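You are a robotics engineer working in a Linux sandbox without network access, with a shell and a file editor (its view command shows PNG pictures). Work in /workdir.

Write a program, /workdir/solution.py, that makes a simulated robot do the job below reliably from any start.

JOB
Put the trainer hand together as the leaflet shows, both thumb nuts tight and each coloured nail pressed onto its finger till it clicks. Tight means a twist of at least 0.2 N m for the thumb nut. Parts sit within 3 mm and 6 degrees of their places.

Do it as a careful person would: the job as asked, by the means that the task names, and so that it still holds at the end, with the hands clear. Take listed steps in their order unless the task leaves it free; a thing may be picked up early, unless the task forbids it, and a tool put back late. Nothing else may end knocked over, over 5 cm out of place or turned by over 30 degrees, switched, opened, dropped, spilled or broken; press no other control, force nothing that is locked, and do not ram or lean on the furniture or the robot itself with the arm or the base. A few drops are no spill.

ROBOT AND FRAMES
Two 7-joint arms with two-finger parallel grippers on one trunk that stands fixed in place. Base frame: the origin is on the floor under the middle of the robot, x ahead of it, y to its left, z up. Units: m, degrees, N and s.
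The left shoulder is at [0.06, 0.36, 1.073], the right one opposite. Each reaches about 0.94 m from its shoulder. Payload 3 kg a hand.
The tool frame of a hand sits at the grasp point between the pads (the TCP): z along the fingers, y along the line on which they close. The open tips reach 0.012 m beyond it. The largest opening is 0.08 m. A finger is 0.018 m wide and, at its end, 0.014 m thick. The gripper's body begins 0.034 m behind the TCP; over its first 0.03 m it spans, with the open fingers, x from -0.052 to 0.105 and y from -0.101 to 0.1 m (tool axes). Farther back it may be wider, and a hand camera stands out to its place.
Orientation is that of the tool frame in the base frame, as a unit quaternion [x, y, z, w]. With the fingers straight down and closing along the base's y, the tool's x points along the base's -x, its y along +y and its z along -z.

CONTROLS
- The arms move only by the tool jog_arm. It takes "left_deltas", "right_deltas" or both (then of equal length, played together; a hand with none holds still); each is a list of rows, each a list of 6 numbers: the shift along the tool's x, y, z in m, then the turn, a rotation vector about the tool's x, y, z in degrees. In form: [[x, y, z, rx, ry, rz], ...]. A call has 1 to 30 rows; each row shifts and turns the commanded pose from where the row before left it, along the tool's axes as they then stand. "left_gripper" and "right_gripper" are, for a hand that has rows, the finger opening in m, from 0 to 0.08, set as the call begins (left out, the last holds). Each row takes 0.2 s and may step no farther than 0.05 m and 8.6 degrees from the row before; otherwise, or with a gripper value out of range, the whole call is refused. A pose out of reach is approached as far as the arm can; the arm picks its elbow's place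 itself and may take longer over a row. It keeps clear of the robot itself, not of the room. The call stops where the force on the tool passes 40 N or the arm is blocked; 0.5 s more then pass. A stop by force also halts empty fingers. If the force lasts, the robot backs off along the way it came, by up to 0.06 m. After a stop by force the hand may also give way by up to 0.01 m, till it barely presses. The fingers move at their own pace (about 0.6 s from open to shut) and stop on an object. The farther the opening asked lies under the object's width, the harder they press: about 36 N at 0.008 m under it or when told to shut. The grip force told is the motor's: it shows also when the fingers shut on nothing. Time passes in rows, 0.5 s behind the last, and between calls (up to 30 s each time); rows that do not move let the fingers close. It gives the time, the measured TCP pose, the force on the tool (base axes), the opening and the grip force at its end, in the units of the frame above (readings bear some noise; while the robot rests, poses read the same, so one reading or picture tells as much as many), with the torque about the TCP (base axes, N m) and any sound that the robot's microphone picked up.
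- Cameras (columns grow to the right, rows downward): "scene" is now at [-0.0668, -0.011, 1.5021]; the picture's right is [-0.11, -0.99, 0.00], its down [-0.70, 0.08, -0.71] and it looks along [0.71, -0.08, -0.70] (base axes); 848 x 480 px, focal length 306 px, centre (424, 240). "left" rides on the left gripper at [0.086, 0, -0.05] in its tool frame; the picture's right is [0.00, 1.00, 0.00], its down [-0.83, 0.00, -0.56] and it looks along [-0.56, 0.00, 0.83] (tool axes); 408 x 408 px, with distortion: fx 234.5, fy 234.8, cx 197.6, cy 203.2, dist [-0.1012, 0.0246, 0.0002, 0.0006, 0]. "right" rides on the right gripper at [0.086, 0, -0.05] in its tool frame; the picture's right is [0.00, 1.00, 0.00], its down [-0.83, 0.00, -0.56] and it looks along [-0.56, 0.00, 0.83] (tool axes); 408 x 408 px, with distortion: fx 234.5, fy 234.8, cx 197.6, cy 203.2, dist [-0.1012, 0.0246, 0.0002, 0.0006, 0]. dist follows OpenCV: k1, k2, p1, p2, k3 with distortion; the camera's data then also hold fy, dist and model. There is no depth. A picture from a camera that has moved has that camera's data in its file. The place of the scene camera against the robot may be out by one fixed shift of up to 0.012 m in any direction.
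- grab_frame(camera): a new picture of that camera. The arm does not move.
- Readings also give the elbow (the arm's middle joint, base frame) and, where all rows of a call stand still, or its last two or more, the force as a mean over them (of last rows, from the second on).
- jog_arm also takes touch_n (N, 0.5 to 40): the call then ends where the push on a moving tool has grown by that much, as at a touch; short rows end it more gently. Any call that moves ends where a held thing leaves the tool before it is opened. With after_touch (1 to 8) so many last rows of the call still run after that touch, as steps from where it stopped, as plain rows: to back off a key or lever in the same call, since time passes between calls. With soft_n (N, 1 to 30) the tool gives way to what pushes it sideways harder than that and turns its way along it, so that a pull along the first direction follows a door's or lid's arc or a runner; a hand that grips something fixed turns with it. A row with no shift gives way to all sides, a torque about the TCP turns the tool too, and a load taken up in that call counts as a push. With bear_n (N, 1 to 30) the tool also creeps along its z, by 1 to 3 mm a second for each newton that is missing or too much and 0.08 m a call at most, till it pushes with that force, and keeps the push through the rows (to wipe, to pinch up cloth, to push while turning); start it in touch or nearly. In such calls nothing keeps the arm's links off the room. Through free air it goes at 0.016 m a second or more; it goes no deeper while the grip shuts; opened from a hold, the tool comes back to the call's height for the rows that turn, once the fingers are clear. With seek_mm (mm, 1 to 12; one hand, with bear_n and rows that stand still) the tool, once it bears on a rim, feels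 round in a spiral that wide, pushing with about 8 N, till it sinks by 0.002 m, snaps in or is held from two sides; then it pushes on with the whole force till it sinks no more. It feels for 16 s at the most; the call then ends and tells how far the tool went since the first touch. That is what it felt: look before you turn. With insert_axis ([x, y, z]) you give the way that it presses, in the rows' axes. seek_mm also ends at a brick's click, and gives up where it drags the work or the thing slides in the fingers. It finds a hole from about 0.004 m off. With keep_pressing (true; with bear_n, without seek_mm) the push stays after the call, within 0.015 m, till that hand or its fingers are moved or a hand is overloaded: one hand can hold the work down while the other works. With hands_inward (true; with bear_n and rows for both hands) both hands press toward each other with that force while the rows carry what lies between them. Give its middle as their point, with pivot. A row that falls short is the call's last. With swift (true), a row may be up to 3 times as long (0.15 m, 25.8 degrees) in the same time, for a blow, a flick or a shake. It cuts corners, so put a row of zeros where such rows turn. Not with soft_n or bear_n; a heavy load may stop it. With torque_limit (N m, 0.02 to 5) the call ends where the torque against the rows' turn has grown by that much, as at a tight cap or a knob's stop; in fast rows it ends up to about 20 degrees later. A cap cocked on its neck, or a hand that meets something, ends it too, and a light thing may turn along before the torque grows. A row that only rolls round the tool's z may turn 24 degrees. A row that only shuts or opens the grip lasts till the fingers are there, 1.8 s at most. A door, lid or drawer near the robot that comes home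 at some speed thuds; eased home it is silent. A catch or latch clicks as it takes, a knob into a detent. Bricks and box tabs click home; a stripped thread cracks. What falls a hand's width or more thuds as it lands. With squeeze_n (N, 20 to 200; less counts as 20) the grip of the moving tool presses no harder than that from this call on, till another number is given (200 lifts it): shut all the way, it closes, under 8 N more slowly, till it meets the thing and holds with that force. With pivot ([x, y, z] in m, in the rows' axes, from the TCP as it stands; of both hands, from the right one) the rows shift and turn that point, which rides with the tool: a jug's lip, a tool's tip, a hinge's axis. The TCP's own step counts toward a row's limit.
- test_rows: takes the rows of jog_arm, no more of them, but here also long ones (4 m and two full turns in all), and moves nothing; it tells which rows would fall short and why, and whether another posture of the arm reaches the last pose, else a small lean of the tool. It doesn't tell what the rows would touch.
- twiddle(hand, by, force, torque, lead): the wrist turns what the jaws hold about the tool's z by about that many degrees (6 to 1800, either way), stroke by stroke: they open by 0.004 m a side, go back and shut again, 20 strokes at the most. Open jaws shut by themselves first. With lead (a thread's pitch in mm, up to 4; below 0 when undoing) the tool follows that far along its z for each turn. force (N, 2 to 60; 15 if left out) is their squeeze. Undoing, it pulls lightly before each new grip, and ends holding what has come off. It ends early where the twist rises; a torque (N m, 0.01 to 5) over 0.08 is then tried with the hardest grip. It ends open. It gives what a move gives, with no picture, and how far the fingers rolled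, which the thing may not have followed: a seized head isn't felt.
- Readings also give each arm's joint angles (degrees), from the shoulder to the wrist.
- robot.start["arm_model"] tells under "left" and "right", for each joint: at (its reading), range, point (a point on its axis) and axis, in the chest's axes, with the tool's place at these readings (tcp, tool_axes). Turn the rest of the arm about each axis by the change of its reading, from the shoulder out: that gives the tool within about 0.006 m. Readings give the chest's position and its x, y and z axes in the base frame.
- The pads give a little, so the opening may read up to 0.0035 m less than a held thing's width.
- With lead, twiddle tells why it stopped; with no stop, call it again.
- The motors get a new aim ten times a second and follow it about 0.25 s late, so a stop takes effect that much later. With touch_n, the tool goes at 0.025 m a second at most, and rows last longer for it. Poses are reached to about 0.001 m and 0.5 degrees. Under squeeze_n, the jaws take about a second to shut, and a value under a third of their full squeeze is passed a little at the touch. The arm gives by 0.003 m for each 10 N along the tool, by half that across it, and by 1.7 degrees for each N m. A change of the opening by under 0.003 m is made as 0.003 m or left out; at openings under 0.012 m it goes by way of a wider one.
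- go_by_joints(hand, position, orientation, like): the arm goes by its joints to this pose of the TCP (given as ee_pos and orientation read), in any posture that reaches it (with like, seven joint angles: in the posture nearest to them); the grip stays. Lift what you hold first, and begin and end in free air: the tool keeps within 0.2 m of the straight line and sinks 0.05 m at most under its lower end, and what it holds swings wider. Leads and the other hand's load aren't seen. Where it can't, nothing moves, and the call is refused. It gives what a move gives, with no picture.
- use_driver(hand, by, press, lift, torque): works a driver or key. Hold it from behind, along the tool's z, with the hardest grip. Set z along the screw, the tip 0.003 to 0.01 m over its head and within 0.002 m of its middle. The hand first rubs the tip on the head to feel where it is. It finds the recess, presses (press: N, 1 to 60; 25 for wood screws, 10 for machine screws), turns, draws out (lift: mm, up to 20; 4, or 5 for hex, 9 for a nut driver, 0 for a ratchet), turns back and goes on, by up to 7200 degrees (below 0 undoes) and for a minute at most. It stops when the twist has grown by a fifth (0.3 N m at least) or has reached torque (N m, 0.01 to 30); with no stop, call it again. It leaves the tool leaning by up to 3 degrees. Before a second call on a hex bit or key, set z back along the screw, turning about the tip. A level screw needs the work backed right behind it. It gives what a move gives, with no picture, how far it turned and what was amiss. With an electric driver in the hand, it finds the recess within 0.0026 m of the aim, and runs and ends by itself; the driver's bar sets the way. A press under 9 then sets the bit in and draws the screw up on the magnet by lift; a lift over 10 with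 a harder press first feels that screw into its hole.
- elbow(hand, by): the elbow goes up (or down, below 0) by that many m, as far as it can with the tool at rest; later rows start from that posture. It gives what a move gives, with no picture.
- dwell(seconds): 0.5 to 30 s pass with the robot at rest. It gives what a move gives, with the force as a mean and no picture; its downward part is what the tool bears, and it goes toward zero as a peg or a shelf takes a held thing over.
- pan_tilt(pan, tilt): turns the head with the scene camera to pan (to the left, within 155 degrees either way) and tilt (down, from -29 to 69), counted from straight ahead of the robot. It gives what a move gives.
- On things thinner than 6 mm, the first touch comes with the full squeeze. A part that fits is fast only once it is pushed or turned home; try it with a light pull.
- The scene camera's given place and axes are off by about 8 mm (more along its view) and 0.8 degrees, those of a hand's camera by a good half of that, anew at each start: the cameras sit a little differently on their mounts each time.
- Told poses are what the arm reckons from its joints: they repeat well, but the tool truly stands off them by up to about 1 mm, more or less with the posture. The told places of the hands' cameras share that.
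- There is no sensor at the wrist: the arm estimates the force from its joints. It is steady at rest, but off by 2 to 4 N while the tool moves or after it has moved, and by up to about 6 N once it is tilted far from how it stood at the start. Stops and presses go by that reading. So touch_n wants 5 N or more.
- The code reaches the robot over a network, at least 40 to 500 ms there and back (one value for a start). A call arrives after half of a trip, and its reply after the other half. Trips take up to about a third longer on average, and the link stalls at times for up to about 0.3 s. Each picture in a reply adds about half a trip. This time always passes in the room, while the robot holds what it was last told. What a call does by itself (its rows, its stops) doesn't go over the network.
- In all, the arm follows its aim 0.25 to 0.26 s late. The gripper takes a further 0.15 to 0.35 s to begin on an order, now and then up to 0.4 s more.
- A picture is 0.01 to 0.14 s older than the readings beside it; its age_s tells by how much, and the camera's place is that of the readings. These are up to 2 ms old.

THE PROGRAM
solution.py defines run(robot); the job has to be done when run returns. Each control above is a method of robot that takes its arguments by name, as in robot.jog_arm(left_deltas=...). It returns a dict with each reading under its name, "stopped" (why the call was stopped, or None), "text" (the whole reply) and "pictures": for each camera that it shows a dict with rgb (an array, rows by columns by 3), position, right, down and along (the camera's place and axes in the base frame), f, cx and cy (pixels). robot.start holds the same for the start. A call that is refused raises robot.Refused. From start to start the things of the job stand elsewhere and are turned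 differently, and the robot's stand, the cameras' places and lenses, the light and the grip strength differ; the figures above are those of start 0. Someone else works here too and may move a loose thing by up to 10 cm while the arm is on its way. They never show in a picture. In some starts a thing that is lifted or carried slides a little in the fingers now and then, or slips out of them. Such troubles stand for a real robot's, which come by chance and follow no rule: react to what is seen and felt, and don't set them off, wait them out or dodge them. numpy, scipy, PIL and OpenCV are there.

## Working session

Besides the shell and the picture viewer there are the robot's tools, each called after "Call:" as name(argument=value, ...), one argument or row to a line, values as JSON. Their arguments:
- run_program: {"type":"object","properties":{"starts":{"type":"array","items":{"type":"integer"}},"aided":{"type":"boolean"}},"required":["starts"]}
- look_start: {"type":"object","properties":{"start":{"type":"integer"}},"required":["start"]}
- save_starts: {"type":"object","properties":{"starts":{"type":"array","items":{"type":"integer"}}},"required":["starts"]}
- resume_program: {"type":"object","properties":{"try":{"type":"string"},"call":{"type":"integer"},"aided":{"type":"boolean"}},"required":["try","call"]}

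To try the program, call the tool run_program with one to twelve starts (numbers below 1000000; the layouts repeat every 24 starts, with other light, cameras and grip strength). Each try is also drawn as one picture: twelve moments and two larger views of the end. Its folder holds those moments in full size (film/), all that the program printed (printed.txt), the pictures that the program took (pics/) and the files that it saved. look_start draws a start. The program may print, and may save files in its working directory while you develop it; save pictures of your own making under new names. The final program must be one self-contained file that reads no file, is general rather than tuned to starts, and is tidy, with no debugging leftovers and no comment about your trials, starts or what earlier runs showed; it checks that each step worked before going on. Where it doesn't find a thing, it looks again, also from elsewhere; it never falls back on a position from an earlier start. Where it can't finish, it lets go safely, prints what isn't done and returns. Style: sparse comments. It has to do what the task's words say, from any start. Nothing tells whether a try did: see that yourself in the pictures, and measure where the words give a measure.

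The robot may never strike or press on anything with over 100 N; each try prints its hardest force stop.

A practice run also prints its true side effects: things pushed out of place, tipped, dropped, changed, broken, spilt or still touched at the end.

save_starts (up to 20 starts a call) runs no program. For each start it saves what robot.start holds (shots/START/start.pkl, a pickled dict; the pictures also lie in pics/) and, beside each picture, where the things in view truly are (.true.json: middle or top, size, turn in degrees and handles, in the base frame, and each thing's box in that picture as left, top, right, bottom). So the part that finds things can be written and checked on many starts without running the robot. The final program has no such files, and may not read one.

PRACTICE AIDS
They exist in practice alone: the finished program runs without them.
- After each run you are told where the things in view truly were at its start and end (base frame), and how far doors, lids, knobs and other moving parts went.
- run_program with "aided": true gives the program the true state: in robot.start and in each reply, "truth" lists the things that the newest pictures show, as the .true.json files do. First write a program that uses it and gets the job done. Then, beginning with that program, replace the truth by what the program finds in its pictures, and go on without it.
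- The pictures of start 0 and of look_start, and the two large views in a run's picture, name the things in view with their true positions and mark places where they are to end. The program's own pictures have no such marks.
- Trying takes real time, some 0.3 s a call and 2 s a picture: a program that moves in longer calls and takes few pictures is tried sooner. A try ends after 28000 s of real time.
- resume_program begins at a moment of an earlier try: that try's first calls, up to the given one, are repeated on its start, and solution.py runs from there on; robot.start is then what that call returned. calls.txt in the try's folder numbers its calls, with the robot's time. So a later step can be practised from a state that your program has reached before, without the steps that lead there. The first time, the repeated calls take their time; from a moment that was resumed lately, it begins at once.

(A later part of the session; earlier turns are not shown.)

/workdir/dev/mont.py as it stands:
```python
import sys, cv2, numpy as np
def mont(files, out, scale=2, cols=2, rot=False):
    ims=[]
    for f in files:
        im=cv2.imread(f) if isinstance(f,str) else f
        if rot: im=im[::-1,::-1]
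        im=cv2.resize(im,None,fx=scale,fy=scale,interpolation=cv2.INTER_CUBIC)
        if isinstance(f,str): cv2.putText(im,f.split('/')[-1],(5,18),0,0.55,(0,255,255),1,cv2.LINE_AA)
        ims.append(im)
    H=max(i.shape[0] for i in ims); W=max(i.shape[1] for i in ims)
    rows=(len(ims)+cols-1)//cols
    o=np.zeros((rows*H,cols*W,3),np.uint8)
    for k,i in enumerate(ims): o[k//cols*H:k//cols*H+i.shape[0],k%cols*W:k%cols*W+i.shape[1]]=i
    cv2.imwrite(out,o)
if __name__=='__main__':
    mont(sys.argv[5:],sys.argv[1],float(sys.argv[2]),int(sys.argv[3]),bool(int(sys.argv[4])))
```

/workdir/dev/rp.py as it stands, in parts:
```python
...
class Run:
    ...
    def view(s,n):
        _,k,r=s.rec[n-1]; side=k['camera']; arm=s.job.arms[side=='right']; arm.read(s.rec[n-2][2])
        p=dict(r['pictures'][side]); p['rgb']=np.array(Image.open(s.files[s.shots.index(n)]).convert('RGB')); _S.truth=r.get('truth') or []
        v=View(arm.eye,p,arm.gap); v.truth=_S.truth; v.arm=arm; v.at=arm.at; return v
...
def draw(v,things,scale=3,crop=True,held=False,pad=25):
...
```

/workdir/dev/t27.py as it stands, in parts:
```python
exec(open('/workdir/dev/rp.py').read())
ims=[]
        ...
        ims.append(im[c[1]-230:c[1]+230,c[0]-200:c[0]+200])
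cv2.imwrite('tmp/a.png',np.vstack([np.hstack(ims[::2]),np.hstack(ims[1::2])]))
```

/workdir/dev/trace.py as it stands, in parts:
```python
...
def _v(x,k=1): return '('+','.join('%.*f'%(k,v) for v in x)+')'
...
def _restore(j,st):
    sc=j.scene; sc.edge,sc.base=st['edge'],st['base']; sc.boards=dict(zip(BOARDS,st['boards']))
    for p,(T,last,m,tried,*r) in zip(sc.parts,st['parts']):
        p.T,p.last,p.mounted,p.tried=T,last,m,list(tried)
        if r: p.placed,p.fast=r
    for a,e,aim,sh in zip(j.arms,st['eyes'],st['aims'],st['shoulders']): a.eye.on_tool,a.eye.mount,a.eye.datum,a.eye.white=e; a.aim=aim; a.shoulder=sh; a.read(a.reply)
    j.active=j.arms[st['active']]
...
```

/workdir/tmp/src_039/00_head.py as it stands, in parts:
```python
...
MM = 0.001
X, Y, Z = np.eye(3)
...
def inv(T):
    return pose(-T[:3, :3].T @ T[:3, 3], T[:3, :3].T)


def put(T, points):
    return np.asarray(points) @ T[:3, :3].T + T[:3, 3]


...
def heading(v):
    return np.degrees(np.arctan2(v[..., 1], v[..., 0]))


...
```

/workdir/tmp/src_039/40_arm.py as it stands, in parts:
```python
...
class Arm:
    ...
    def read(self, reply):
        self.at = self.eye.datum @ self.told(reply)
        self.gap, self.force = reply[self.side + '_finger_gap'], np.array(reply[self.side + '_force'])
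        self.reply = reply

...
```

Call:
run_program(
  starts=[0,3,5,7,8,12,14,17,19,23,9,22],
  aided=true,
)

```text
start 0: the program ran to its end; ended at 2210 s after 1517 calls; force stops 0; side effects: none; picture: runs/043_start0/film.png
truly, at the start (base frame, m): trainer hand base middle [0.79, -0.049, 0.777], turned -101.0 degrees; hand cushion middle [0.88, 0.118, 0.76], turned -90.0 degrees; trainer palm middle [0.878, 0.207, 0.766], turned -90.0 degrees; trainer hand back middle [0.878, 0.308, 0.76], turned -90.0 degrees; wrist cuff middle [0.715, 0.314, 0.755], turned 169.0 degrees; trainer thumb middle [0.788, -0.378, 0.762], turned -89.0 degrees; trainer medium finger middle [0.831, -0.223, 0.76], turned -110.0 degrees; trainer long finger middle [0.788, -0.278, 0.763], turned -89.0 degrees; trainer medium finger middle [0.789, -0.428, 0.763], turned -89.0 degrees; trainer short finger middle [0.787, -0.328, 0.762], turned -89.0 degrees; thumb nut middle [0.724, 0.145, 0.755], turned -45.0 degrees; thumb nut middle [0.789, 0.288, 0.755], turned 94.0 degrees; purple trainer nail middle [0.679, -0.33, 0.763], turned -89.0 degrees; red trainer nail middle [0.68, -0.43, 0.763], turned -89.0 degrees; teal trainer nail middle [0.678, -0.23, 0.763], turned -89.0 degrees; yellow trainer nail middle [0.678, -0.28, 0.763], turned -89.0 degrees
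truly, at the end (base frame, m): trainer hand base middle [0.74, -0.027, 0.777], turned -101.0 degrees; hand cushion middle [0.788, -0.049, 0.759], turned -101.0 degrees; trainer palm middle [0.788, -0.043, 0.775], turned -102.0 degrees; trainer hand back middle [0.786, -0.043, 0.791], turned -101.0 degrees; wrist cuff middle [0.823, -0.055, 0.791], turned 79.0 degrees; trainer thumb middle [0.773, 0.028, 0.781], turned -161.0 degrees; trainer medium finger middle [0.699, -0.047, 0.781], turned -93.0 degrees; trainer long finger middle [0.698, -0.014, 0.781], turned -108.0 degrees; trainer medium finger middle [0.714, 0.014, 0.781], turned -122.0 degrees; trainer short finger middle [0.703, -0.076, 0.781], turned -78.0 degrees; thumb nut middle [0.824, -0.055, 0.808], turned -41.0 degrees; thumb nut middle [0.769, -0.045, 0.803], turned 97.0 degrees; purple trainer nail middle [0.763, 0.056, 0.788], turned -162.0 degrees; red trainer nail middle [0.683, 0.033, 0.788], turned -122.0 degrees; teal trainer nail middle [0.657, 0.0, 0.788], turned -108.0 degrees; yellow trainer nail middle [0.662, -0.045, 0.788], turned -92.0 degrees
truly, parts that move: pink mailer front wall turns from 90 (shut) to 0 (open) degrees: 0 at the start, 0 to 0 on the way, 0 at the end; pink mailer right front ear turns from 90 (shut) to 0 (open) degrees: -0 at the start, -0 to -0 on the way, -0 at the end; pink mailer left front ear turns from 90 (shut) to 0 (open) degrees: -0 at the start, -0 to -0 on the way, -0 at the end; nail bar stool seat turns from 0 (shut) to 360 (open) degrees: 0 at the start, 0 to 0 on the way, 0 at the end
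-
-
-
-
-
The trainer hand is together.
sim 2210 s, cpu 100 s, calls 1517

start 3: the program ran to its end; ended at 2829 s after 1826 calls; force stops 0; side effects: none; picture: runs/043_start3/film.png
truly, at the start (base frame, m): trainer hand base middle [0.785, -0.062, 0.777], turned -89.0 degrees; hand cushion middle [0.808, 0.113, 0.76], turned -85.0 degrees; trainer palm middle [0.799, 0.202, 0.766], turned -85.0 degrees; trainer hand back middle [0.79, 0.303, 0.76], turned -85.0 degrees; wrist cuff middle [0.668, 0.307, 0.758], turned 61.0 degrees; trainer thumb middle [0.81, -0.41, 0.762], turned -90.0 degrees; trainer medium finger middle [0.803, -0.249, 0.763], turned -119.0 degrees; trainer long finger middle [0.811, -0.31, 0.763], turned -90.0 degrees; trainer medium finger middle [0.644, -0.395, 0.749], turned -85.0 degrees; trainer short finger middle [0.809, -0.36, 0.762], turned -90.0 degrees; thumb nut middle [0.652, 0.209, 0.755], turned -172.0 degrees; thumb nut middle [0.675, 0.16, 0.755], turned -49.0 degrees; purple trainer nail middle [0.701, -0.36, 0.763], turned -90.0 degrees; red trainer nail middle [0.701, -0.46, 0.763], turned -90.0 degrees; teal trainer nail middle [0.701, -0.26, 0.763], turned -90.0 degrees; yellow trainer nail middle [0.701, -0.31, 0.763], turned -90.0 degrees
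truly, at the end (base frame, m): trainer hand base middle [0.674, -0.053, 0.777], turned -88.0 degrees; hand cushion middle [0.725, -0.063, 0.759], turned -89.0 degrees; trainer palm middle [0.725, -0.058, 0.775], turned -90.0 degrees; trainer hand back middle [0.724, -0.058, 0.791], turned -89.0 degrees; wrist cuff middle [0.763, -0.062, 0.791], turned 91.0 degrees; trainer thumb middle [0.695, 0.007, 0.781], turned -148.0 degrees; trainer medium finger middle [0.64, -0.019, 0.781], turned -109.0 degrees; trainer long finger middle [0.632, -0.049, 0.781], turned -94.0 degrees; trainer medium finger middle [0.639, -0.081, 0.781], turned -79.0 degrees; trainer short finger middle [0.65, -0.109, 0.781], turned -65.0 degrees; thumb nut middle [0.762, -0.063, 0.808], turned 162.0 degrees; thumb nut middle [0.706, -0.064, 0.803], turned -78.0 degrees; red trainer nail middle [0.606, -0.007, 0.788], turned -108.0 degrees; teal trainer nail middle [0.588, -0.046, 0.788], turned -97.0 degrees; yellow trainer nail middle [0.603, -0.088, 0.788], turned -78.0 degrees; blue trainer nail middle [0.624, -0.121, 0.788], turned -65.0 degrees
truly, parts that move: pink mailer front wall turns from 90 (shut) to 0 (open) degrees: 0 at the start, 0 to 0 on the way, 0 at the end; pink mailer right front ear turns from 90 (shut) to 0 (open) degrees: -0 at the start, -0 to -0 on the way, -0 at the end; pink mailer left front ear turns from 90 (shut) to 0 (open) degrees: -0 at the start, -0 to -0 on the way, -0 at the end; nail bar stool seat turns from 0 (shut) to 360 (open) degrees: 0 at the start, 0 to 0 on the way, 0 at the end
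the part slipped out of the grip
the part slipped out of the grip
-
-
-
-
-
The trainer hand is together.
sim 2829 s, cpu 140 s, calls 1826

start 5: the program ran to its end; ended at 2455 s after 1738 calls; force stops 0; side effects: none; picture: runs/043_start5/film.png
truly, at the start (base frame, m): trainer hand base middle [0.734, -0.016, 0.777], turned -71.0 degrees; hand cushion middle [0.839, 0.196, 0.76], turned -86.0 degrees; trainer palm middle [0.831, 0.285, 0.766], turned -86.0 degrees; trainer hand back middle [0.823, 0.386, 0.76], turned -86.0 degrees; wrist cuff middle [0.681, 0.379, 0.758], turned 91.0 degrees; trainer thumb middle [0.798, -0.416, 0.761], turned -26.0 degrees; trainer medium finger middle [0.903, -0.334, 0.756], turned -154.0 degrees; trainer long finger middle [0.822, -0.266, 0.763], turned -89.0 degrees; trainer medium finger middle [0.644, -0.366, 0.748], turned 177.0 degrees; trainer short finger middle [0.82, -0.341, 0.763], turned 88.0 degrees; thumb nut middle [0.677, 0.259, 0.755], turned -152.0 degrees; thumb nut middle [0.73, 0.285, 0.755], turned 157.0 degrees; purple trainer nail middle [0.713, -0.317, 0.763], turned -89.0 degrees; teal trainer nail middle [0.712, -0.217, 0.763], turned -89.0 degrees; yellow trainer nail middle [0.712, -0.267, 0.763], turned -89.0 degrees; blue trainer nail middle [0.713, -0.367, 0.763], turned -89.0 degrees
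truly, at the end (base frame, m): trainer hand base middle [0.693, 0.023, 0.777], turned -72.0 degrees; hand cushion middle [0.744, 0.027, 0.759], turned -72.0 degrees; trainer palm middle [0.742, 0.031, 0.775], turned -71.0 degrees; trainer hand back middle [0.741, 0.031, 0.791], turned -71.0 degrees; wrist cuff middle [0.781, 0.04, 0.791], turned -71.0 degrees; trainer thumb middle [0.694, 0.086, 0.781], turned -134.0 degrees; trainer medium finger middle [0.667, -0.015, 0.781], turned -65.0 degrees; trainer long finger middle [0.65, 0.012, 0.781], turned -79.0 degrees; trainer medium finger middle [0.649, 0.043, 0.781], turned -93.0 degrees; trainer short finger middle [0.684, -0.038, 0.781], turned -53.0 degrees; thumb nut middle [0.727, 0.021, 0.803], turned 161.0 degrees; thumb nut middle [0.78, 0.039, 0.808], turned 103.0 degrees; red trainer nail middle [0.613, 0.045, 0.788], turned -89.0 degrees; teal trainer nail middle [0.607, 0.003, 0.788], turned -77.0 degrees; yellow trainer nail middle [0.634, -0.03, 0.788], turned -66.0 degrees; blue trainer nail middle [0.662, -0.055, 0.788], turned -51.0 degrees
truly, parts that move: pink mailer front wall turns from 90 (shut) to 0 (open) degrees: 0 at the start, 0 to 0 on the way, 0 at the end; pink mailer right front ear turns from 90 (shut) to 0 (open) degrees: -0 at the start, -0 to -0 on the way, -0 at the end; pink mailer left front ear turns from 90 (shut) to 0 (open) degrees: -0 at the start, -0 to -0 on the way, -0 at the end; nail bar stool seat turns from 0 (shut) to 360 (open) degrees: 0 at the start, 0 to 0 on the way, 0 at the end
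-
-
-
the left arm did not get there: it fell short
-
-
The trainer hand is together.
sim 2454 s, cpu 100 s, calls 1738

start 7: the program ran to its end; ended at 2639 s after 1566 calls; force stops 0; side effects: none; picture: runs/043_start7/film.png
truly, at the start (base frame, m): trainer hand base middle [0.742, -0.022, 0.777], turned -99.0 degrees; hand cushion middle [0.82, 0.152, 0.76], turned -90.0 degrees; trainer palm middle [0.819, 0.242, 0.766], turned -90.0 degrees; trainer hand back middle [0.819, 0.343, 0.76], turned -90.0 degrees; wrist cuff middle [0.609, 0.288, 0.75], turned -86.0 degrees; trainer thumb middle [0.743, -0.363, 0.762], turned -92.0 degrees; trainer medium finger middle [0.775, -0.168, 0.748], turned -88.0 degrees; trainer long finger middle [0.747, -0.263, 0.763], turned -92.0 degrees; trainer medium finger middle [0.742, -0.413, 0.763], turned -92.0 degrees; trainer short finger middle [0.744, -0.313, 0.762], turned -92.0 degrees; thumb nut middle [0.708, 0.174, 0.755], turned -66.0 degrees; thumb nut middle [0.659, 0.374, 0.755], turned -87.0 degrees; purple trainer nail middle [0.636, -0.31, 0.763], turned -92.0 degrees; red trainer nail middle [0.634, -0.41, 0.763], turned -92.0 degrees; teal trainer nail middle [0.639, -0.21, 0.763], turned -92.0 degrees; yellow trainer nail middle [0.638, -0.26, 0.763], turned -92.0 degrees
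truly, at the end (base frame, m): trainer hand base middle [0.688, -0.014, 0.777], turned -99.0 degrees; hand cushion middle [0.736, -0.034, 0.759], turned -99.0 degrees; trainer palm middle [0.735, -0.028, 0.775], turned -98.0 degrees; trainer hand back middle [0.735, -0.029, 0.791], turned -98.0 degrees; wrist cuff middle [0.772, -0.04, 0.791], turned 82.0 degrees; trainer thumb middle [0.717, 0.042, 0.781], turned -161.0 degrees; trainer medium finger middle [0.648, -0.036, 0.781], turned -94.0 degrees; trainer long finger middle [0.644, -0.004, 0.781], turned -106.0 degrees; trainer medium finger middle [0.658, 0.025, 0.781], turned -122.0 degrees; trainer short finger middle [0.653, -0.065, 0.781], turned -80.0 degrees; thumb nut middle [0.717, -0.031, 0.803], turned -95.0 degrees; thumb nut middle [0.773, -0.039, 0.808], turned -151.0 degrees; purple trainer nail middle [0.707, 0.07, 0.788], turned -159.0 degrees; red trainer nail middle [0.627, 0.044, 0.788], turned -120.0 degrees; teal trainer nail middle [0.602, 0.008, 0.788], turned -106.0 degrees; yellow trainer nail middle [0.611, -0.033, 0.788], turned -93.0 degrees
-
-
-
-
-
The trainer hand is together.
sim 2639 s, cpu 98 s, calls 1566

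start 8: the program ran to its end; ended at 2089 s after 1528 calls; force stops 0; side effects: none; picture: runs/043_start8/film.png
truly, at the start (base frame, m): trainer hand base middle [0.756, -0.026, 0.777], turned -80.0 degrees; hand cushion middle [0.842, 0.147, 0.76], turned -89.0 degrees; trainer palm middle [0.839, 0.236, 0.766], turned -89.0 degrees; trainer hand back middle [0.837, 0.337, 0.76], turned -89.0 degrees; wrist cuff middle [0.652, 0.295, 0.75], turned -100.0 degrees; trainer thumb middle [0.821, -0.405, 0.763], turned -141.0 degrees; trainer medium finger middle [0.91, -0.393, 0.752], turned 163.0 degrees; trainer long finger middle [0.796, -0.274, 0.763], turned 85.0 degrees; trainer medium finger middle [0.651, -0.33, 0.748], turned 7.0 degrees; trainer short finger middle [0.811, -0.319, 0.762], turned 89.0 degrees; thumb nut middle [0.748, 0.305, 0.755], turned -135.0 degrees; thumb nut middle [0.654, 0.198, 0.747], turned -149.0 degrees; purple trainer nail middle [0.701, -0.31, 0.763], turned -90.0 degrees; red trainer nail middle [0.701, -0.41, 0.763], turned -90.0 degrees; teal trainer nail middle [0.701, -0.21, 0.763], turned -90.0 degrees; yellow trainer nail middle [0.701, -0.26, 0.763], turned -90.0 degrees
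truly, at the end (base frame, m): trainer hand base middle [0.684, -0.044, 0.777], turned -79.0 degrees; hand cushion middle [0.736, -0.047, 0.759], turned -79.0 degrees; trainer palm middle [0.734, -0.041, 0.775], turned -79.0 degrees; trainer hand back middle [0.734, -0.042, 0.791], turned -79.0 degrees; wrist cuff middle [0.774, -0.04, 0.791], turned 101.0 degrees; trainer thumb middle [0.694, 0.019, 0.781], turned -140.0 degrees; trainer medium finger middle [0.654, -0.078, 0.781], turned -71.0 degrees; trainer long finger middle [0.641, -0.048, 0.781], turned -85.0 degrees; trainer medium finger middle [0.644, -0.017, 0.781], turned -101.0 degrees; trainer short finger middle [0.669, -0.104, 0.781], turned -57.0 degrees; thumb nut middle [0.718, -0.05, 0.803], turned -161.0 degrees; thumb nut middle [0.773, -0.039, 0.808], turned 156.0 degrees; purple trainer nail middle [0.675, 0.041, 0.788], turned -137.0 degrees; red trainer nail middle [0.608, -0.01, 0.788], turned -102.0 degrees; teal trainer nail middle [0.598, -0.052, 0.788], turned -83.0 degrees; yellow trainer nail middle [0.619, -0.09, 0.788], turned -73.0 degrees
-
-
-
-
-
The trainer hand is together.
sim 2089 s, cpu 106 s, calls 1528

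start 12: the program ran to its end; ended at 3136 s after 2037 calls; force stops 0; side effects: none; picture: runs/043_start12/film.png
truly, at the start (base frame, m): trainer hand base middle [0.747, 0.007, 0.777], turned -92.0 degrees; hand cushion middle [0.823, 0.184, 0.76], turned -90.0 degrees; trainer palm middle [0.822, 0.273, 0.766], turned -90.0 degrees; trainer hand back middle [0.822, 0.374, 0.76], turned -90.0 degrees; wrist cuff middle [0.683, 0.42, 0.755], turned 66.0 degrees; trainer thumb middle [0.661, -0.222, 0.748], turned -178.0 degrees; trainer medium finger middle [0.817, -0.211, 0.763], turned -92.0 degrees; trainer long finger middle [0.861, -0.357, 0.76], turned -92.0 degrees; trainer medium finger middle [0.811, -0.411, 0.763], turned -92.0 degrees; trainer short finger middle [0.809, -0.278, 0.763], turned 130.0 degrees; thumb nut middle [0.679, 0.328, 0.755], turned -91.0 degrees; thumb nut middle [0.671, 0.197, 0.755], turned 108.0 degrees; purple trainer nail middle [0.705, -0.308, 0.763], turned -92.0 degrees; red trainer nail middle [0.702, -0.408, 0.763], turned -92.0 degrees; teal trainer nail middle [0.708, -0.208, 0.763], turned -92.0 degrees; yellow trainer nail middle [0.707, -0.258, 0.763], turned -92.0 degrees
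truly, at the end (base frame, m): trainer hand base middle [0.679, -0.007, 0.777], turned -92.0 degrees; hand cushion middle [0.729, -0.021, 0.759], turned -92.0 degrees; trainer palm middle [0.729, -0.016, 0.775], turned -91.0 degrees; trainer hand back middle [0.728, -0.015, 0.791], turned -92.0 degrees; wrist cuff middle [0.767, -0.021, 0.791], turned 89.0 degrees; trainer thumb middle [0.702, 0.052, 0.781], turned -154.0 degrees; trainer medium finger middle [0.645, 0.027, 0.781], turned -114.0 degrees; trainer long finger middle [0.636, -0.001, 0.781], turned -100.0 degrees; trainer medium finger middle [0.642, -0.035, 0.781], turned -86.0 degrees; trainer short finger middle [0.651, -0.062, 0.781], turned -72.0 degrees; thumb nut middle [0.71, -0.02, 0.803], turned -142.0 degrees; thumb nut middle [0.766, -0.022, 0.808], turned 97.0 degrees; purple trainer nail middle [0.689, 0.078, 0.788], turned -153.0 degrees; red trainer nail middle [0.612, 0.042, 0.788], turned -114.0 degrees; teal trainer nail middle [0.593, 0.006, 0.788], turned -102.0 degrees; yellow trainer nail middle [0.605, -0.037, 0.788], turned -84.0 degrees
truly, parts that move: pink mailer front wall turns from 90 (shut) to 0 (open) degrees: 0 at the start, 0 to 0 on the way, 0 at the end; pink mailer right front ear turns from 90 (shut) to 0 (open) degrees: -0 at the start, -0 to -0 on the way, -0 at the end; pink mailer left front ear turns from 90 (shut) to 0 (open) degrees: -0 at the start, -0 to -0 on the way, -0 at the end; nail bar stool seat turns from 0 (shut) to 360 (open) degrees: 0 at the start, 0 to 0 on the way, 0 at the end
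the part slipped out of the grip
the part slipped out of the grip
the part slipped out of the grip
-
-
-
-
-
The trainer hand is together.
sim 3136 s, cpu 116 s, calls 2037

start 14: the program ran to its end; ended at 2072 s after 1568 calls; force stops 0; side effects: none; picture: runs/043_start14/film.png
truly, at the start (base frame, m): trainer hand base middle [0.747, -0.119, 0.777], turned -93.0 degrees; hand cushion middle [0.816, 0.077, 0.76], turned -85.0 degrees; trainer palm middle [0.807, 0.165, 0.766], turned -85.0 degrees; trainer hand back middle [0.798, 0.266, 0.76], turned -85.0 degrees; wrist cuff middle [0.661, 0.218, 0.758], turned 108.0 degrees; trainer thumb middle [0.731, -0.463, 0.756], turned 4.0 degrees; trainer medium finger middle [0.759, -0.274, 0.748], turned -75.0 degrees; trainer long finger middle [0.782, -0.371, 0.763], turned -82.0 degrees; trainer medium finger middle [0.803, -0.52, 0.763], turned -82.0 degrees; trainer short finger middle [0.828, -0.417, 0.76], turned 91.0 degrees; thumb nut middle [0.663, 0.309, 0.751], turned -156.0 degrees; thumb nut middle [0.675, 0.106, 0.755], turned -38.0 degrees; purple trainer nail middle [0.681, -0.436, 0.763], turned -82.0 degrees; red trainer nail middle [0.695, -0.535, 0.763], turned -82.0 degrees; teal trainer nail middle [0.667, -0.337, 0.763], turned -82.0 degrees; yellow trainer nail middle [0.674, -0.387, 0.763], turned -82.0 degrees
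truly, at the end (base frame, m): trainer hand base middle [0.67, -0.078, 0.777], turned -93.0 degrees; hand cushion middle [0.72, -0.094, 0.759], turned -92.0 degrees; trainer palm middle [0.719, -0.088, 0.775], turned -92.0 degrees; trainer hand back middle [0.718, -0.088, 0.791], turned -92.0 degrees; wrist cuff middle [0.758, -0.095, 0.791], turned 87.0 degrees; trainer thumb middle [0.693, -0.019, 0.781], turned -153.0 degrees; trainer medium finger middle [0.632, -0.104, 0.781], turned -86.0 degrees; trainer long finger middle [0.626, -0.072, 0.781], turned -100.0 degrees; trainer medium finger middle [0.637, -0.043, 0.781], turned -114.0 degrees; trainer short finger middle [0.641, -0.133, 0.781], turned -72.0 degrees; thumb nut middle [0.757, -0.095, 0.808], turned 167.0 degrees; thumb nut middle [0.701, -0.092, 0.803], turned -84.0 degrees; purple trainer nail middle [0.68, 0.007, 0.788], turned -152.0 degrees; red trainer nail middle [0.604, -0.028, 0.788], turned -114.0 degrees; teal trainer nail middle [0.583, -0.065, 0.788], turned -99.0 degrees; yellow trainer nail middle [0.595, -0.107, 0.788], turned -86.0 degrees
the part slipped out of the grip
the part slipped out of the grip
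-
-
-
-
-
The trainer hand is together.
sim 2072 s, cpu 105 s, calls 1568

start 17: the program ran to its end; ended at 2242 s after 1497 calls; force stops 0; side effects: none; picture: runs/043_start17/film.png
truly, at the start (base frame, m): trainer hand base middle [0.758, 0.087, 0.777], turned 91.0 degrees; hand cushion middle [0.834, 0.286, 0.76], turned -82.0 degrees; trainer palm middle [0.82, 0.374, 0.766], turned -82.0 degrees; trainer hand back middle [0.805, 0.474, 0.76], turned -82.0 degrees; wrist cuff middle [0.692, 0.51, 0.755], turned -111.0 degrees; trainer thumb middle [0.782, -0.25, 0.758], turned -178.0 degrees; trainer medium finger middle [0.914, -0.217, 0.753], turned 102.0 degrees; trainer long finger middle [0.77, -0.156, 0.76], turned 134.0 degrees; trainer medium finger middle [0.813, -0.317, 0.763], turned -87.0 degrees; trainer short finger middle [0.652, -0.281, 0.748], turned -161.0 degrees; thumb nut middle [0.669, 0.315, 0.755], turned -43.0 degrees; thumb nut middle [0.665, 0.252, 0.749], turned -175.0 degrees; purple trainer nail middle [0.7, -0.222, 0.763], turned -87.0 degrees; red trainer nail middle [0.705, -0.322, 0.763], turned -87.0 degrees; teal trainer nail middle [0.696, -0.122, 0.763], turned -87.0 degrees; yellow trainer nail middle [0.698, -0.172, 0.763], turned -87.0 degrees
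truly, at the end (base frame, m): trainer hand base middle [0.668, 0.023, 0.777], turned 92.0 degrees; hand cushion middle [0.615, 0.033, 0.759], turned 92.0 degrees; trainer palm middle [0.618, 0.028, 0.775], turned 92.0 degrees; trainer hand back middle [0.619, 0.029, 0.791], turned 92.0 degrees; wrist cuff middle [0.58, 0.032, 0.791], turned -88.0 degrees; trainer thumb middle [0.649, -0.038, 0.781], turned 34.0 degrees; trainer medium finger middle [0.702, 0.052, 0.781], turned 100.0 degrees; trainer long finger middle [0.71, 0.02, 0.781], turned 85.0 degrees; trainer medium finger middle [0.703, -0.01, 0.781], turned 72.0 degrees; trainer short finger middle [0.693, 0.079, 0.781], turned 113.0 degrees; thumb nut middle [0.635, 0.034, 0.803], turned -62.0 degrees; thumb nut middle [0.579, 0.033, 0.808], turned 104.0 degrees; purple trainer nail middle [0.665, -0.062, 0.788], turned 32.0 degrees; red trainer nail middle [0.737, -0.021, 0.788], turned 72.0 degrees; teal trainer nail middle [0.754, 0.016, 0.788], turned 83.0 degrees; yellow trainer nail middle [0.738, 0.058, 0.788], turned 101.0 degrees
truly, parts that move: pink mailer right front ear turns from 90 (shut) to 0 (open) degrees: -0 at the start, -0 to -0 on the way, -0 at the end; pink mailer front wall turns from 90 (shut) to 0 (open) degrees: 0 at the start, 0 to 0 on the way, 0 at the end; pink mailer left front ear turns from 90 (shut) to 0 (open) degrees: -0 at the start, -0 to -0 on the way, -0 at the end; nail bar stool seat turns from 0 (shut) to 360 (open) degrees: 0 at the start, 0 to 0 on the way, 0 at the end
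the part slipped out of the grip
the rear nut is caught
-
-
-
-
-
The trainer hand is together.
sim 2242 s, cpu 128 s, calls 1497

start 19: the program ran to its end; ended at 2034 s after 1472 calls; force stops 0; side effects: none; picture: runs/043_start19/film.png
truly, at the start (base frame, m): trainer hand base middle [0.778, -0.013, 0.777], turned 6.0 degrees; hand cushion middle [0.83, 0.168, 0.76], turned -90.0 degrees; trainer palm middle [0.828, 0.257, 0.766], turned -90.0 degrees; trainer hand back middle [0.828, 0.358, 0.76], turned -90.0 degrees; wrist cuff middle [0.619, 0.17, 0.75], turned -94.0 degrees; trainer thumb middle [0.805, -0.344, 0.762], turned -87.0 degrees; trainer medium finger middle [0.797, -0.195, 0.763], turned -87.0 degrees; trainer long finger middle [0.626, -0.396, 0.747], turned -1.0 degrees; trainer medium finger middle [0.837, -0.402, 0.761], turned 97.0 degrees; trainer short finger middle [0.848, -0.25, 0.759], turned -58.0 degrees; thumb nut middle [0.687, 0.42, 0.747], turned 122.0 degrees; thumb nut middle [0.729, 0.164, 0.755], turned 75.0 degrees; purple trainer nail middle [0.694, -0.301, 0.763], turned -87.0 degrees; red trainer nail middle [0.7, -0.4, 0.763], turned -87.0 degrees; teal trainer nail middle [0.688, -0.201, 0.763], turned -87.0 degrees; yellow trainer nail middle [0.691, -0.251, 0.763], turned -87.0 degrees
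truly, at the end (base frame, m): trainer hand base middle [0.721, -0.035, 0.777], turned 6.0 degrees; hand cushion middle [0.728, 0.017, 0.759], turned 6.0 degrees; trainer palm middle [0.723, 0.014, 0.775], turned 6.0 degrees; trainer hand back middle [0.723, 0.014, 0.791], turned 6.0 degrees; wrist cuff middle [0.724, 0.053, 0.791], turned 6.0 degrees; trainer thumb middle [0.659, -0.021, 0.781], turned -54.0 degrees; trainer medium finger middle [0.691, -0.073, 0.781], turned -15.0 degrees; trainer long finger middle [0.721, -0.08, 0.781], turned 0.0 degrees; trainer medium finger middle [0.752, -0.07, 0.781], turned 14.0 degrees; trainer short finger middle [0.779, -0.057, 0.781], turned 29.0 degrees; thumb nut middle [0.723, 0.053, 0.808], turned 91.0 degrees; thumb nut middle [0.729, -0.002, 0.803], turned 35.0 degrees; purple trainer nail middle [0.636, -0.038, 0.788], turned -54.0 degrees; red trainer nail middle [0.684, -0.122, 0.757], turned -159.0 degrees; teal trainer nail middle [0.721, -0.124, 0.788], turned -2.0 degrees; yellow trainer nail middle [0.761, -0.106, 0.788], turned 13.0 degrees
truly, parts that move: pink mailer right front ear turns from 90 (shut) to 0 (open) degrees: -0 at the start, -0 to -0 on the way, -0 at the end; pink mailer front wall turns from 90 (shut) to 0 (open) degrees: 0 at the start, 0 to 0 on the way, 0 at the end; pink mailer left front ear turns from 90 (shut) to 0 (open) degrees: -0 at the start, -0 to -0 on the way, -0 at the end
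-
-
-
the jaws cannot get at the red nail
-
the jaws cannot get at the red nail
the jaws cannot get at the red nail
Not done: red nail
sim 2034 s, cpu 100 s, calls 1472

start 23: the program ran to its end; ended at 2432 s after 1578 calls; force stops 0; side effects: none; picture: runs/043_start23/film.png
truly, at the start (base frame, m): trainer hand base middle [0.77, -0.011, 0.777], turned -175.0 degrees; hand cushion middle [0.83, 0.167, 0.76], turned -90.0 degrees; trainer palm middle [0.828, 0.256, 0.766], turned -90.0 degrees; trainer hand back middle [0.829, 0.357, 0.76], turned -90.0 degrees; wrist cuff middle [0.692, 0.322, 0.758], turned -60.0 degrees; trainer thumb middle [0.749, -0.383, 0.762], turned -82.0 degrees; trainer medium finger middle [0.696, -0.163, 0.748], turned -49.0 degrees; trainer long finger middle [0.736, -0.284, 0.763], turned -82.0 degrees; trainer medium finger middle [0.796, -0.414, 0.76], turned -80.0 degrees; trainer short finger middle [0.742, -0.334, 0.762], turned -82.0 degrees; thumb nut middle [0.666, 0.421, 0.747], turned 93.0 degrees; thumb nut middle [0.68, 0.155, 0.755], turned -156.0 degrees; purple trainer nail middle [0.635, -0.348, 0.763], turned -82.0 degrees; red trainer nail middle [0.648, -0.448, 0.763], turned -82.0 degrees; teal trainer nail middle [0.621, -0.249, 0.763], turned -82.0 degrees; yellow trainer nail middle [0.628, -0.299, 0.763], turned -82.0 degrees
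truly, at the end (base frame, m): trainer hand base middle [0.673, -0.002, 0.777], turned -174.0 degrees; hand cushion middle [0.667, -0.053, 0.759], turned -174.0 degrees; trainer palm middle [0.671, -0.051, 0.775], turned -174.0 degrees; trainer hand back middle [0.671, -0.052, 0.791], turned -174.0 degrees; wrist cuff middle [0.67, -0.091, 0.791], turned -174.0 degrees; trainer thumb middle [0.736, -0.016, 0.781], turned 124.0 degrees; trainer medium finger middle [0.703, 0.037, 0.781], turned 164.0 degrees; trainer long finger middle [0.673, 0.042, 0.781], turned 178.0 degrees; trainer medium finger middle [0.641, 0.032, 0.781], turned -168.0 degrees; trainer short finger middle [0.615, 0.019, 0.781], turned -153.0 degrees; thumb nut middle [0.67, -0.091, 0.808], turned 14.0 degrees; thumb nut middle [0.664, -0.035, 0.803], turned 175.0 degrees; purple trainer nail middle [0.76, 0.0, 0.788], turned 124.0 degrees; red trainer nail middle [0.713, 0.072, 0.788], turned 163.0 degrees; teal trainer nail middle [0.674, 0.085, 0.788], turned 179.0 degrees; yellow trainer nail middle [0.633, 0.067, 0.788], turned -167.0 degrees
-
-
-
-
-
The trainer hand is together.
sim 2432 s, cpu 106 s, calls 1578

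start 9: the program ran to its end; ended at 2536 s after 1780 calls; force stops 0; side effects: none; picture: runs/043_start9/film.png
truly, at the start (base frame, m): trainer hand base middle [0.752, 0.114, 0.777], turned -88.0 degrees; hand cushion middle [0.83, 0.268, 0.76], turned -90.0 degrees; trainer palm middle [0.828, 0.357, 0.766], turned -90.0 degrees; trainer hand back middle [0.828, 0.458, 0.76], turned -90.0 degrees; wrist cuff middle [0.665, 0.518, 0.75], turned 52.0 degrees; trainer thumb middle [0.813, -0.281, 0.762], turned -91.0 degrees; trainer medium finger middle [0.772, -0.357, 0.755], turned 39.0 degrees; trainer long finger middle [0.83, -0.194, 0.763], turned 91.0 degrees; trainer medium finger middle [0.64, -0.238, 0.748], turned 152.0 degrees; trainer short finger middle [0.8, -0.24, 0.763], turned 88.0 degrees; thumb nut middle [0.66, 0.442, 0.751], turned -75.0 degrees; thumb nut middle [0.653, 0.292, 0.747], turned 175.0 degrees; purple trainer nail middle [0.706, -0.229, 0.763], turned -91.0 degrees; red trainer nail middle [0.704, -0.329, 0.763], turned -91.0 degrees; teal trainer nail middle [0.707, -0.129, 0.763], turned -91.0 degrees; yellow trainer nail middle [0.707, -0.179, 0.763], turned -91.0 degrees
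truly, at the end (base frame, m): trainer hand base middle [0.674, 0.035, 0.777], turned -89.0 degrees; hand cushion middle [0.725, 0.024, 0.759], turned -89.0 degrees; trainer palm middle [0.724, 0.029, 0.775], turned -88.0 degrees; trainer hand back middle [0.723, 0.029, 0.791], turned -89.0 degrees; wrist cuff middle [0.763, 0.025, 0.791], turned 91.0 degrees; trainer thumb middle [0.693, 0.095, 0.781], turned -149.0 degrees; trainer medium finger middle [0.639, 0.069, 0.781], turned -111.0 degrees; trainer long finger middle [0.631, 0.038, 0.781], turned -97.0 degrees; trainer medium finger middle [0.639, 0.007, 0.781], turned -83.0 degrees; trainer short finger middle [0.65, -0.021, 0.781], turned -68.0 degrees; thumb nut middle [0.762, 0.025, 0.808], turned 120.0 degrees; thumb nut middle [0.706, 0.024, 0.803], turned 91.0 degrees; red trainer nail middle [0.605, 0.082, 0.788], turned -114.0 degrees; teal trainer nail middle [0.588, 0.043, 0.788], turned -98.0 degrees; yellow trainer nail middle [0.602, 0.003, 0.788], turned -84.0 degrees; blue trainer nail middle [0.599, -0.021, 0.757], turned 52.0 degrees
truly, parts that move: pink mailer front wall turns from 90 (shut) to 0 (open) degrees: 0 at the start, 0 to 0 on the way, 0 at the end; pink mailer right front ear turns from 90 (shut) to 0 (open) degrees: -0 at the start, -0 to -0 on the way, -0 at the end; pink mailer left front ear turns from 90 (shut) to 0 (open) degrees: -0 at the start, -0 to -0 on the way, -0 at the end; nail bar stool seat turns from 0 (shut) to 360 (open) degrees: 0 at the start, 0 to 0 on the way, 0 at the end
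the part slipped out of the grip
the cuff has moved
the front nut has moved
-
-
the jaws cannot get at the blue nail
-
-
the right arm did not get there: it fell short
-
the jaws cannot get at the blue nail
the jaws cannot get at the blue nail
Not done: blue nail
sim 2536 s, cpu 104 s, calls 1780

start 22: the program ran to its end; ended at 2082 s after 1595 calls; force stops 0; side effects: none; picture: runs/043_start22/film.png
truly, at the start (base frame, m): trainer hand base middle [0.774, -0.008, 0.777], turned -101.0 degrees; hand cushion middle [0.831, 0.162, 0.76], turned -90.0 degrees; trainer palm middle [0.829, 0.251, 0.766], turned -90.0 degrees; trainer hand back middle [0.83, 0.352, 0.76], turned -90.0 degrees; wrist cuff middle [0.677, 0.407, 0.755], turned -76.0 degrees; trainer thumb middle [0.64, -0.357, 0.748], turned -11.0 degrees; trainer medium finger middle [0.886, -0.338, 0.755], turned -161.0 degrees; trainer long finger middle [0.736, -0.291, 0.756], turned 176.0 degrees; trainer medium finger middle [0.819, -0.379, 0.763], turned -146.0 degrees; trainer short finger middle [0.806, -0.289, 0.762], turned -139.0 degrees; thumb nut middle [0.741, 0.315, 0.755], turned 145.0 degrees; thumb nut middle [0.693, 0.175, 0.755], turned -63.0 degrees; purple trainer nail middle [0.694, -0.3, 0.763], turned -89.0 degrees; red trainer nail middle [0.695, -0.4, 0.763], turned -89.0 degrees; teal trainer nail middle [0.693, -0.2, 0.763], turned -89.0 degrees; yellow trainer nail middle [0.693, -0.25, 0.763], turned -89.0 degrees
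truly, at the end (base frame, m): trainer hand base middle [0.691, -0.013, 0.777], turned -101.0 degrees; hand cushion middle [0.738, -0.035, 0.759], turned -101.0 degrees; trainer palm middle [0.737, -0.03, 0.775], turned -100.0 degrees; trainer hand back middle [0.737, -0.03, 0.791], turned -100.0 degrees; wrist cuff middle [0.775, -0.042, 0.791], turned -100.0 degrees; trainer thumb middle [0.723, 0.041, 0.781], turned -164.0 degrees; trainer medium finger middle [0.649, -0.034, 0.781], turned -95.0 degrees; trainer long finger middle [0.648, -0.001, 0.781], turned -110.0 degrees; trainer medium finger middle [0.662, 0.027, 0.781], turned -123.0 degrees; trainer short finger middle [0.653, -0.063, 0.781], turned -80.0 degrees; thumb nut middle [0.72, -0.031, 0.803], turned 100.0 degrees; thumb nut middle [0.775, -0.042, 0.808], turned -82.0 degrees; purple trainer nail middle [0.714, 0.069, 0.788], turned -162.0 degrees; red trainer nail middle [0.632, 0.047, 0.788], turned -124.0 degrees; teal trainer nail middle [0.608, 0.014, 0.788], turned -109.0 degrees; yellow trainer nail middle [0.613, -0.03, 0.788], turned -97.0 degrees
-
-
-
-
-
The trainer hand is together.
sim 2082 s, cpu 110 s, calls 1595
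```

```bash
cd /workdir
cat > dev/t28.py <<'E'
import glob,sys,numpy as np
rows=[]
for f in sorted(sum([glob.glob(f'runs/{a}_start*/drops.txt') for a in sys.argv[1:]],[])):
    for l in open(f):
        w=l.split(); m=[float(x) for x in w[3].split(',')]; o=[float(x) for x in w[5:8]]
        rows.append((f.split('/')[1],w[0],w[1],m,o,float(w[16]) if len(w)>16 else 99,l.strip()))
K=np.array([r[2] for r in rows]); M=np.array([r[3] for r in rows]); O=np.array([r[4] for r in rows]); Y=np.abs([r[5] for r in rows])
def show(l,s): ok=s&(K=='ok'); print('%-16s n%4d miss%3d gone%2d jump%2d  yaw mean %.2f  >4: %.1f%%'%(l,s.sum(),(K[s]=='miss').sum(),(K[s]=='GONE').sum(),(K[s]=='JUMP').sum(),Y[ok].mean(),100*(Y[ok]>4).mean()))
show('all',np.ones(len(K),bool))
for c,n in enumerate(('height','gx','gz','play')):
    for v in np.unique(M[:,c]): show('%s %.1f'%(n,v),M[:,c]==v)
for n,x,e in (('along',O[:,0],(-9,-.8,-.4,0,.4,.8,1.2,9)),('|across|',abs(O[:,1]),(0,.3,.6,.9,9)),('z',O[:,2],(0,3.3,3.8,4.4,5,6,9)),('r',np.hypot(O[:,0],O[:,1]),(0,.4,.7,1,1.3,9))):
    for a,b in zip(e,e[1:]): show('%s %.1f..%.1f'%(n,a,b),(x>=a)&(x<b))
for r in rows:
    if r[2] in('GONE','JUMP'): print(r[0][4:],r[6][:110])
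E
python3 dev/t28.py 043; python3 dev/t22.py 043 | head -5; grep -c "thread False" runs/043_start*/trace.txt | tr '\n' ' '
```

```text
all              n1222 miss 23 gone 1 jump 0  yaw mean 2.14  >4: 12.6%
height 3.5       n 401 miss  7 gone 0 jump 0  yaw mean 2.05  >4: 10.9%
height 4.5       n 432 miss 10 gone 1 jump 0  yaw mean 2.26  >4: 11.9%
height 6.0       n 389 miss  6 gone 0 jump 0  yaw mean 2.11  >4: 15.1%
gx 2.0           n 613 miss 10 gone 0 jump 0  yaw mean 2.09  >4: 11.6%
gx 4.5           n 609 miss 13 gone 1 jump 0  yaw mean 2.20  >4: 13.6%
gz 10.3          n 606 miss 16 gone 0 jump 0  yaw mean 2.27  >4: 13.2%
gz 12.0          n 616 miss  7 gone 1 jump 0  yaw mean 2.02  >4: 12.0%
play 3.5         n 599 miss 10 gone 1 jump 0  yaw mean 2.16  >4: 12.2%
play 6.0         n 623 miss 13 gone 0 jump 0  yaw mean 2.12  >4: 13.0%
along -9.0..-0.8 n 100 miss  0 gone 1 jump 0  yaw mean 1.93  >4: 12.1%
along -0.8..-0.4 n 171 miss  2 gone 0 jump 0  yaw mean 2.04  >4: 8.9%
along -0.4..0.0  n 234 miss  3 gone 0 jump 0  yaw mean 1.66  >4: 7.8%
along 0.0..0.4   n 217 miss  3 gone 0 jump 0  yaw mean 2.21  >4: 13.6%
along 0.4..0.8   n 210 miss  4 gone 0 jump 0  yaw mean 2.33  >4: 13.6%
along 0.8..1.2   n 200 miss  6 gone 0 jump 0  yaw mean 2.28  >4: 14.4%
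along 1.2..9.0   n  90 miss  5 gone 0 jump 0  yaw mean 2.96  >4: 24.7%
|across| 0.0..0.3 n 442 miss  6 gone 0 jump 0  yaw mean 1.41  >4: 6.2%
|across| 0.3..0.6 n 371 miss  9 gone 1 jump 0  yaw mean 2.01  >4: 11.4%
|across| 0.6..0.9 n 279 miss  5 gone 0 jump 0  yaw mean 3.10  >4: 22.6%
|across| 0.9..9.0 n 130 miss  3 gone 0 jump 0  yaw mean 2.96  >4: 16.5%
z 0.0..3.3       n  91 miss  2 gone 0 jump 0  yaw mean 2.04  >4: 12.4%
z 3.3..3.8       n 246 miss  5 gone 0 jump 0  yaw mean 1.89  >4: 9.1%
z 3.8..4.4       n 226 miss  3 gone 1 jump 0  yaw mean 2.27  >4: 11.7%
z 4.4..5.0       n 249 miss  7 gone 0 jump 0  yaw mean 2.33  >4: 12.0%
z 5.0..6.0       n 211 miss  3 gone 0 jump 0  yaw mean 2.30  >4: 18.3%
z 6.0..9.0       n 199 miss  3 gone 0 jump 0  yaw mean 1.95  >4: 12.8%
r 0.0..0.4       n 208 miss  0 gone 0 jump 0  yaw mean 1.22  >4: 5.3%
r 0.4..0.7       n 244 miss  4 gone 0 jump 0  yaw mean 1.70  >4: 7.9%
r 0.7..1.0       n 349 miss  7 gone 0 jump 0  yaw mean 2.25  >4: 12.9%
r 1.0..1.3       n 300 miss  8 gone 1 jump 0  yaw mean 2.73  >4: 17.2%
r 1.3..9.0       n 121 miss  4 gone 0 jump 0  yaw mean 2.93  >4: 23.1%
start9 blue GONE mode 4.5,4.5,12.0,3.5 off -1.13 0.48 4.00 957 p 25.5 -23.2 -30.4 tilt 179 dyaw 121 pull 0.0 eye 0.4
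thumb seated [ 0.1 -0.4] [0.3 0.4] aim 12 [-0.2 -0.5] [1.  0.5]
little finger seated [-0.8 -0.4] [0.3 0.5] aim 12 [-0.8 -0.2] [0.5 0.7]
middle finger seated [-0.5 -0.4] [0.3 0.4] aim 13 [-0.7 -0.4] [0.7 0.9]
index finger seated [-0.4 -0.5] [0.2 0.4] aim 12 [-1.3 -0.6] [0.3 0.8]
ring finger seated [-0.6 -0.3] [0.2 0.6] aim 12 [-1.3 -0.6] [0.7 0.7]
runs/043_start0/trace.txt:0 runs/043_start12/trace.txt:0 runs/043_start14/trace.txt:0 runs/043_start17/trace.txt:0 runs/043_start19/trace.txt:0 runs/043_start22/trace.txt:0 runs/043_start23/trace.txt:0 runs/043_start3/trace.txt:0 runs/043_start5/trace.txt:2 runs/043_start7/trace.txt:0 runs/043_start8/trace.txt:1 runs/043_start9/trace.txt:0 
```

```bash
cd /workdir && cat > dev/t29.py <<'E'
exec(open('/workdir/dev/rp.py').read())
ims=[]
for name,part in (('043_start19','red nail'),('043_start9','blue nail')):
    R=Run(name); st=[s for s in R.states if s[0]=='bring' and s[1]==part][-1]; _restore(R.job,st[3]); p=R.part(part); sc=R.job.scene
    print(name,st[2],_v(put(inv(sc.base),p.centre)/MM),'up %.2f'%p.T[2,2],heading((inv(sc.base)@p.T)[:3,0]))
    ims+=[draw(R.view(n),[(p.shape,p.T)],2,False) for n in [s for s in R.shots if s<=st[2]][-1:]]
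cv2.imwrite('tmp/a.png',np.hstack(ims))
E
python3 dev/t29.py; grep -B1 -A3 "red miss" runs/043_start19/drops.txt; grep -n "cannot get" -B8 runs/043_start19/trace.txt | head -14 | cut -c1-190
```

```text
043_start19 1454 (-59.0,-114.0,17.5) up -1.00 -76.46352354116388
043_start9 1762 (42.4,-108.5,17.7) up -1.00 -129.108388486124
278-1189  1747    grasp gap15.0 F(2,1,1)
279-1190  1749   place lift6.3 lean0 play6 c0.4
280-1195  1754     look_in_hand score0.54/0.63/0.65 n30 moved(-0.1,0.0,0.1)(-0.0,-0.4,0.1) err(0.5,-0.6,0.1) yaw-0.2 tilt 0/2
281-1195  1754     track_host True v2 score0.79 n286 d(-0.2,-0.4,-0.5)-0.0 err(0.4,0.0,-0.3) yaw0.6 tilt 0/0
282-1196  1756    poise off(0.2,0.2,-0.0) miss(-0.8,0.2)
283-1202  1761   track_base True score0.67 n482 err(0.1,0.7,0.0) yaw0.4 tilt 0/0
284-1202  1761   track_host True v2 score0.79 n265 d(0.5,-0.1,0.3)-0.4 err(0.8,-0.3,-0.0) yaw0.2 tilt 0/0
285-1202  1761  inspect red nail True err(0.3,-0.8,1.8) yaw-176.8 tilt 7/179 seat(14.2,-28.2,7.3,39.0) rel(14.1,2.1,-28.2)(-7.3,1.8,39.1) TRUE(20.8,8.7,-30.4) y-144 t179
286:1202  1761  bring !! Lost the jaws cannot get at the red nail
287:1202  1761 mount !! Lost the jaws cannot get at the red nail
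--
318-1424  1990   track_base True score0.62 n518 err(-0.3,0.6,0.0) yaw0.4 tilt 0/0
319-1424  1990   track_host True v2 score0.86 n247 d(-0.0,0.0,-0.1)-0.0 err(1.3,-0.5,-0.1) yaw0.3 tilt 0/0
320-1424  1990  inspect teal nail True err(1.1,0.9,-0.0) yaw0.0 tilt 1/0 seat(1.3,0.7,1.3,2.3) rel(-1.2,-0.3,0.7)(-1.2,-0.3,-2.3) TRUE(0.2,0.2,0.6) y-2 t0 fast
```

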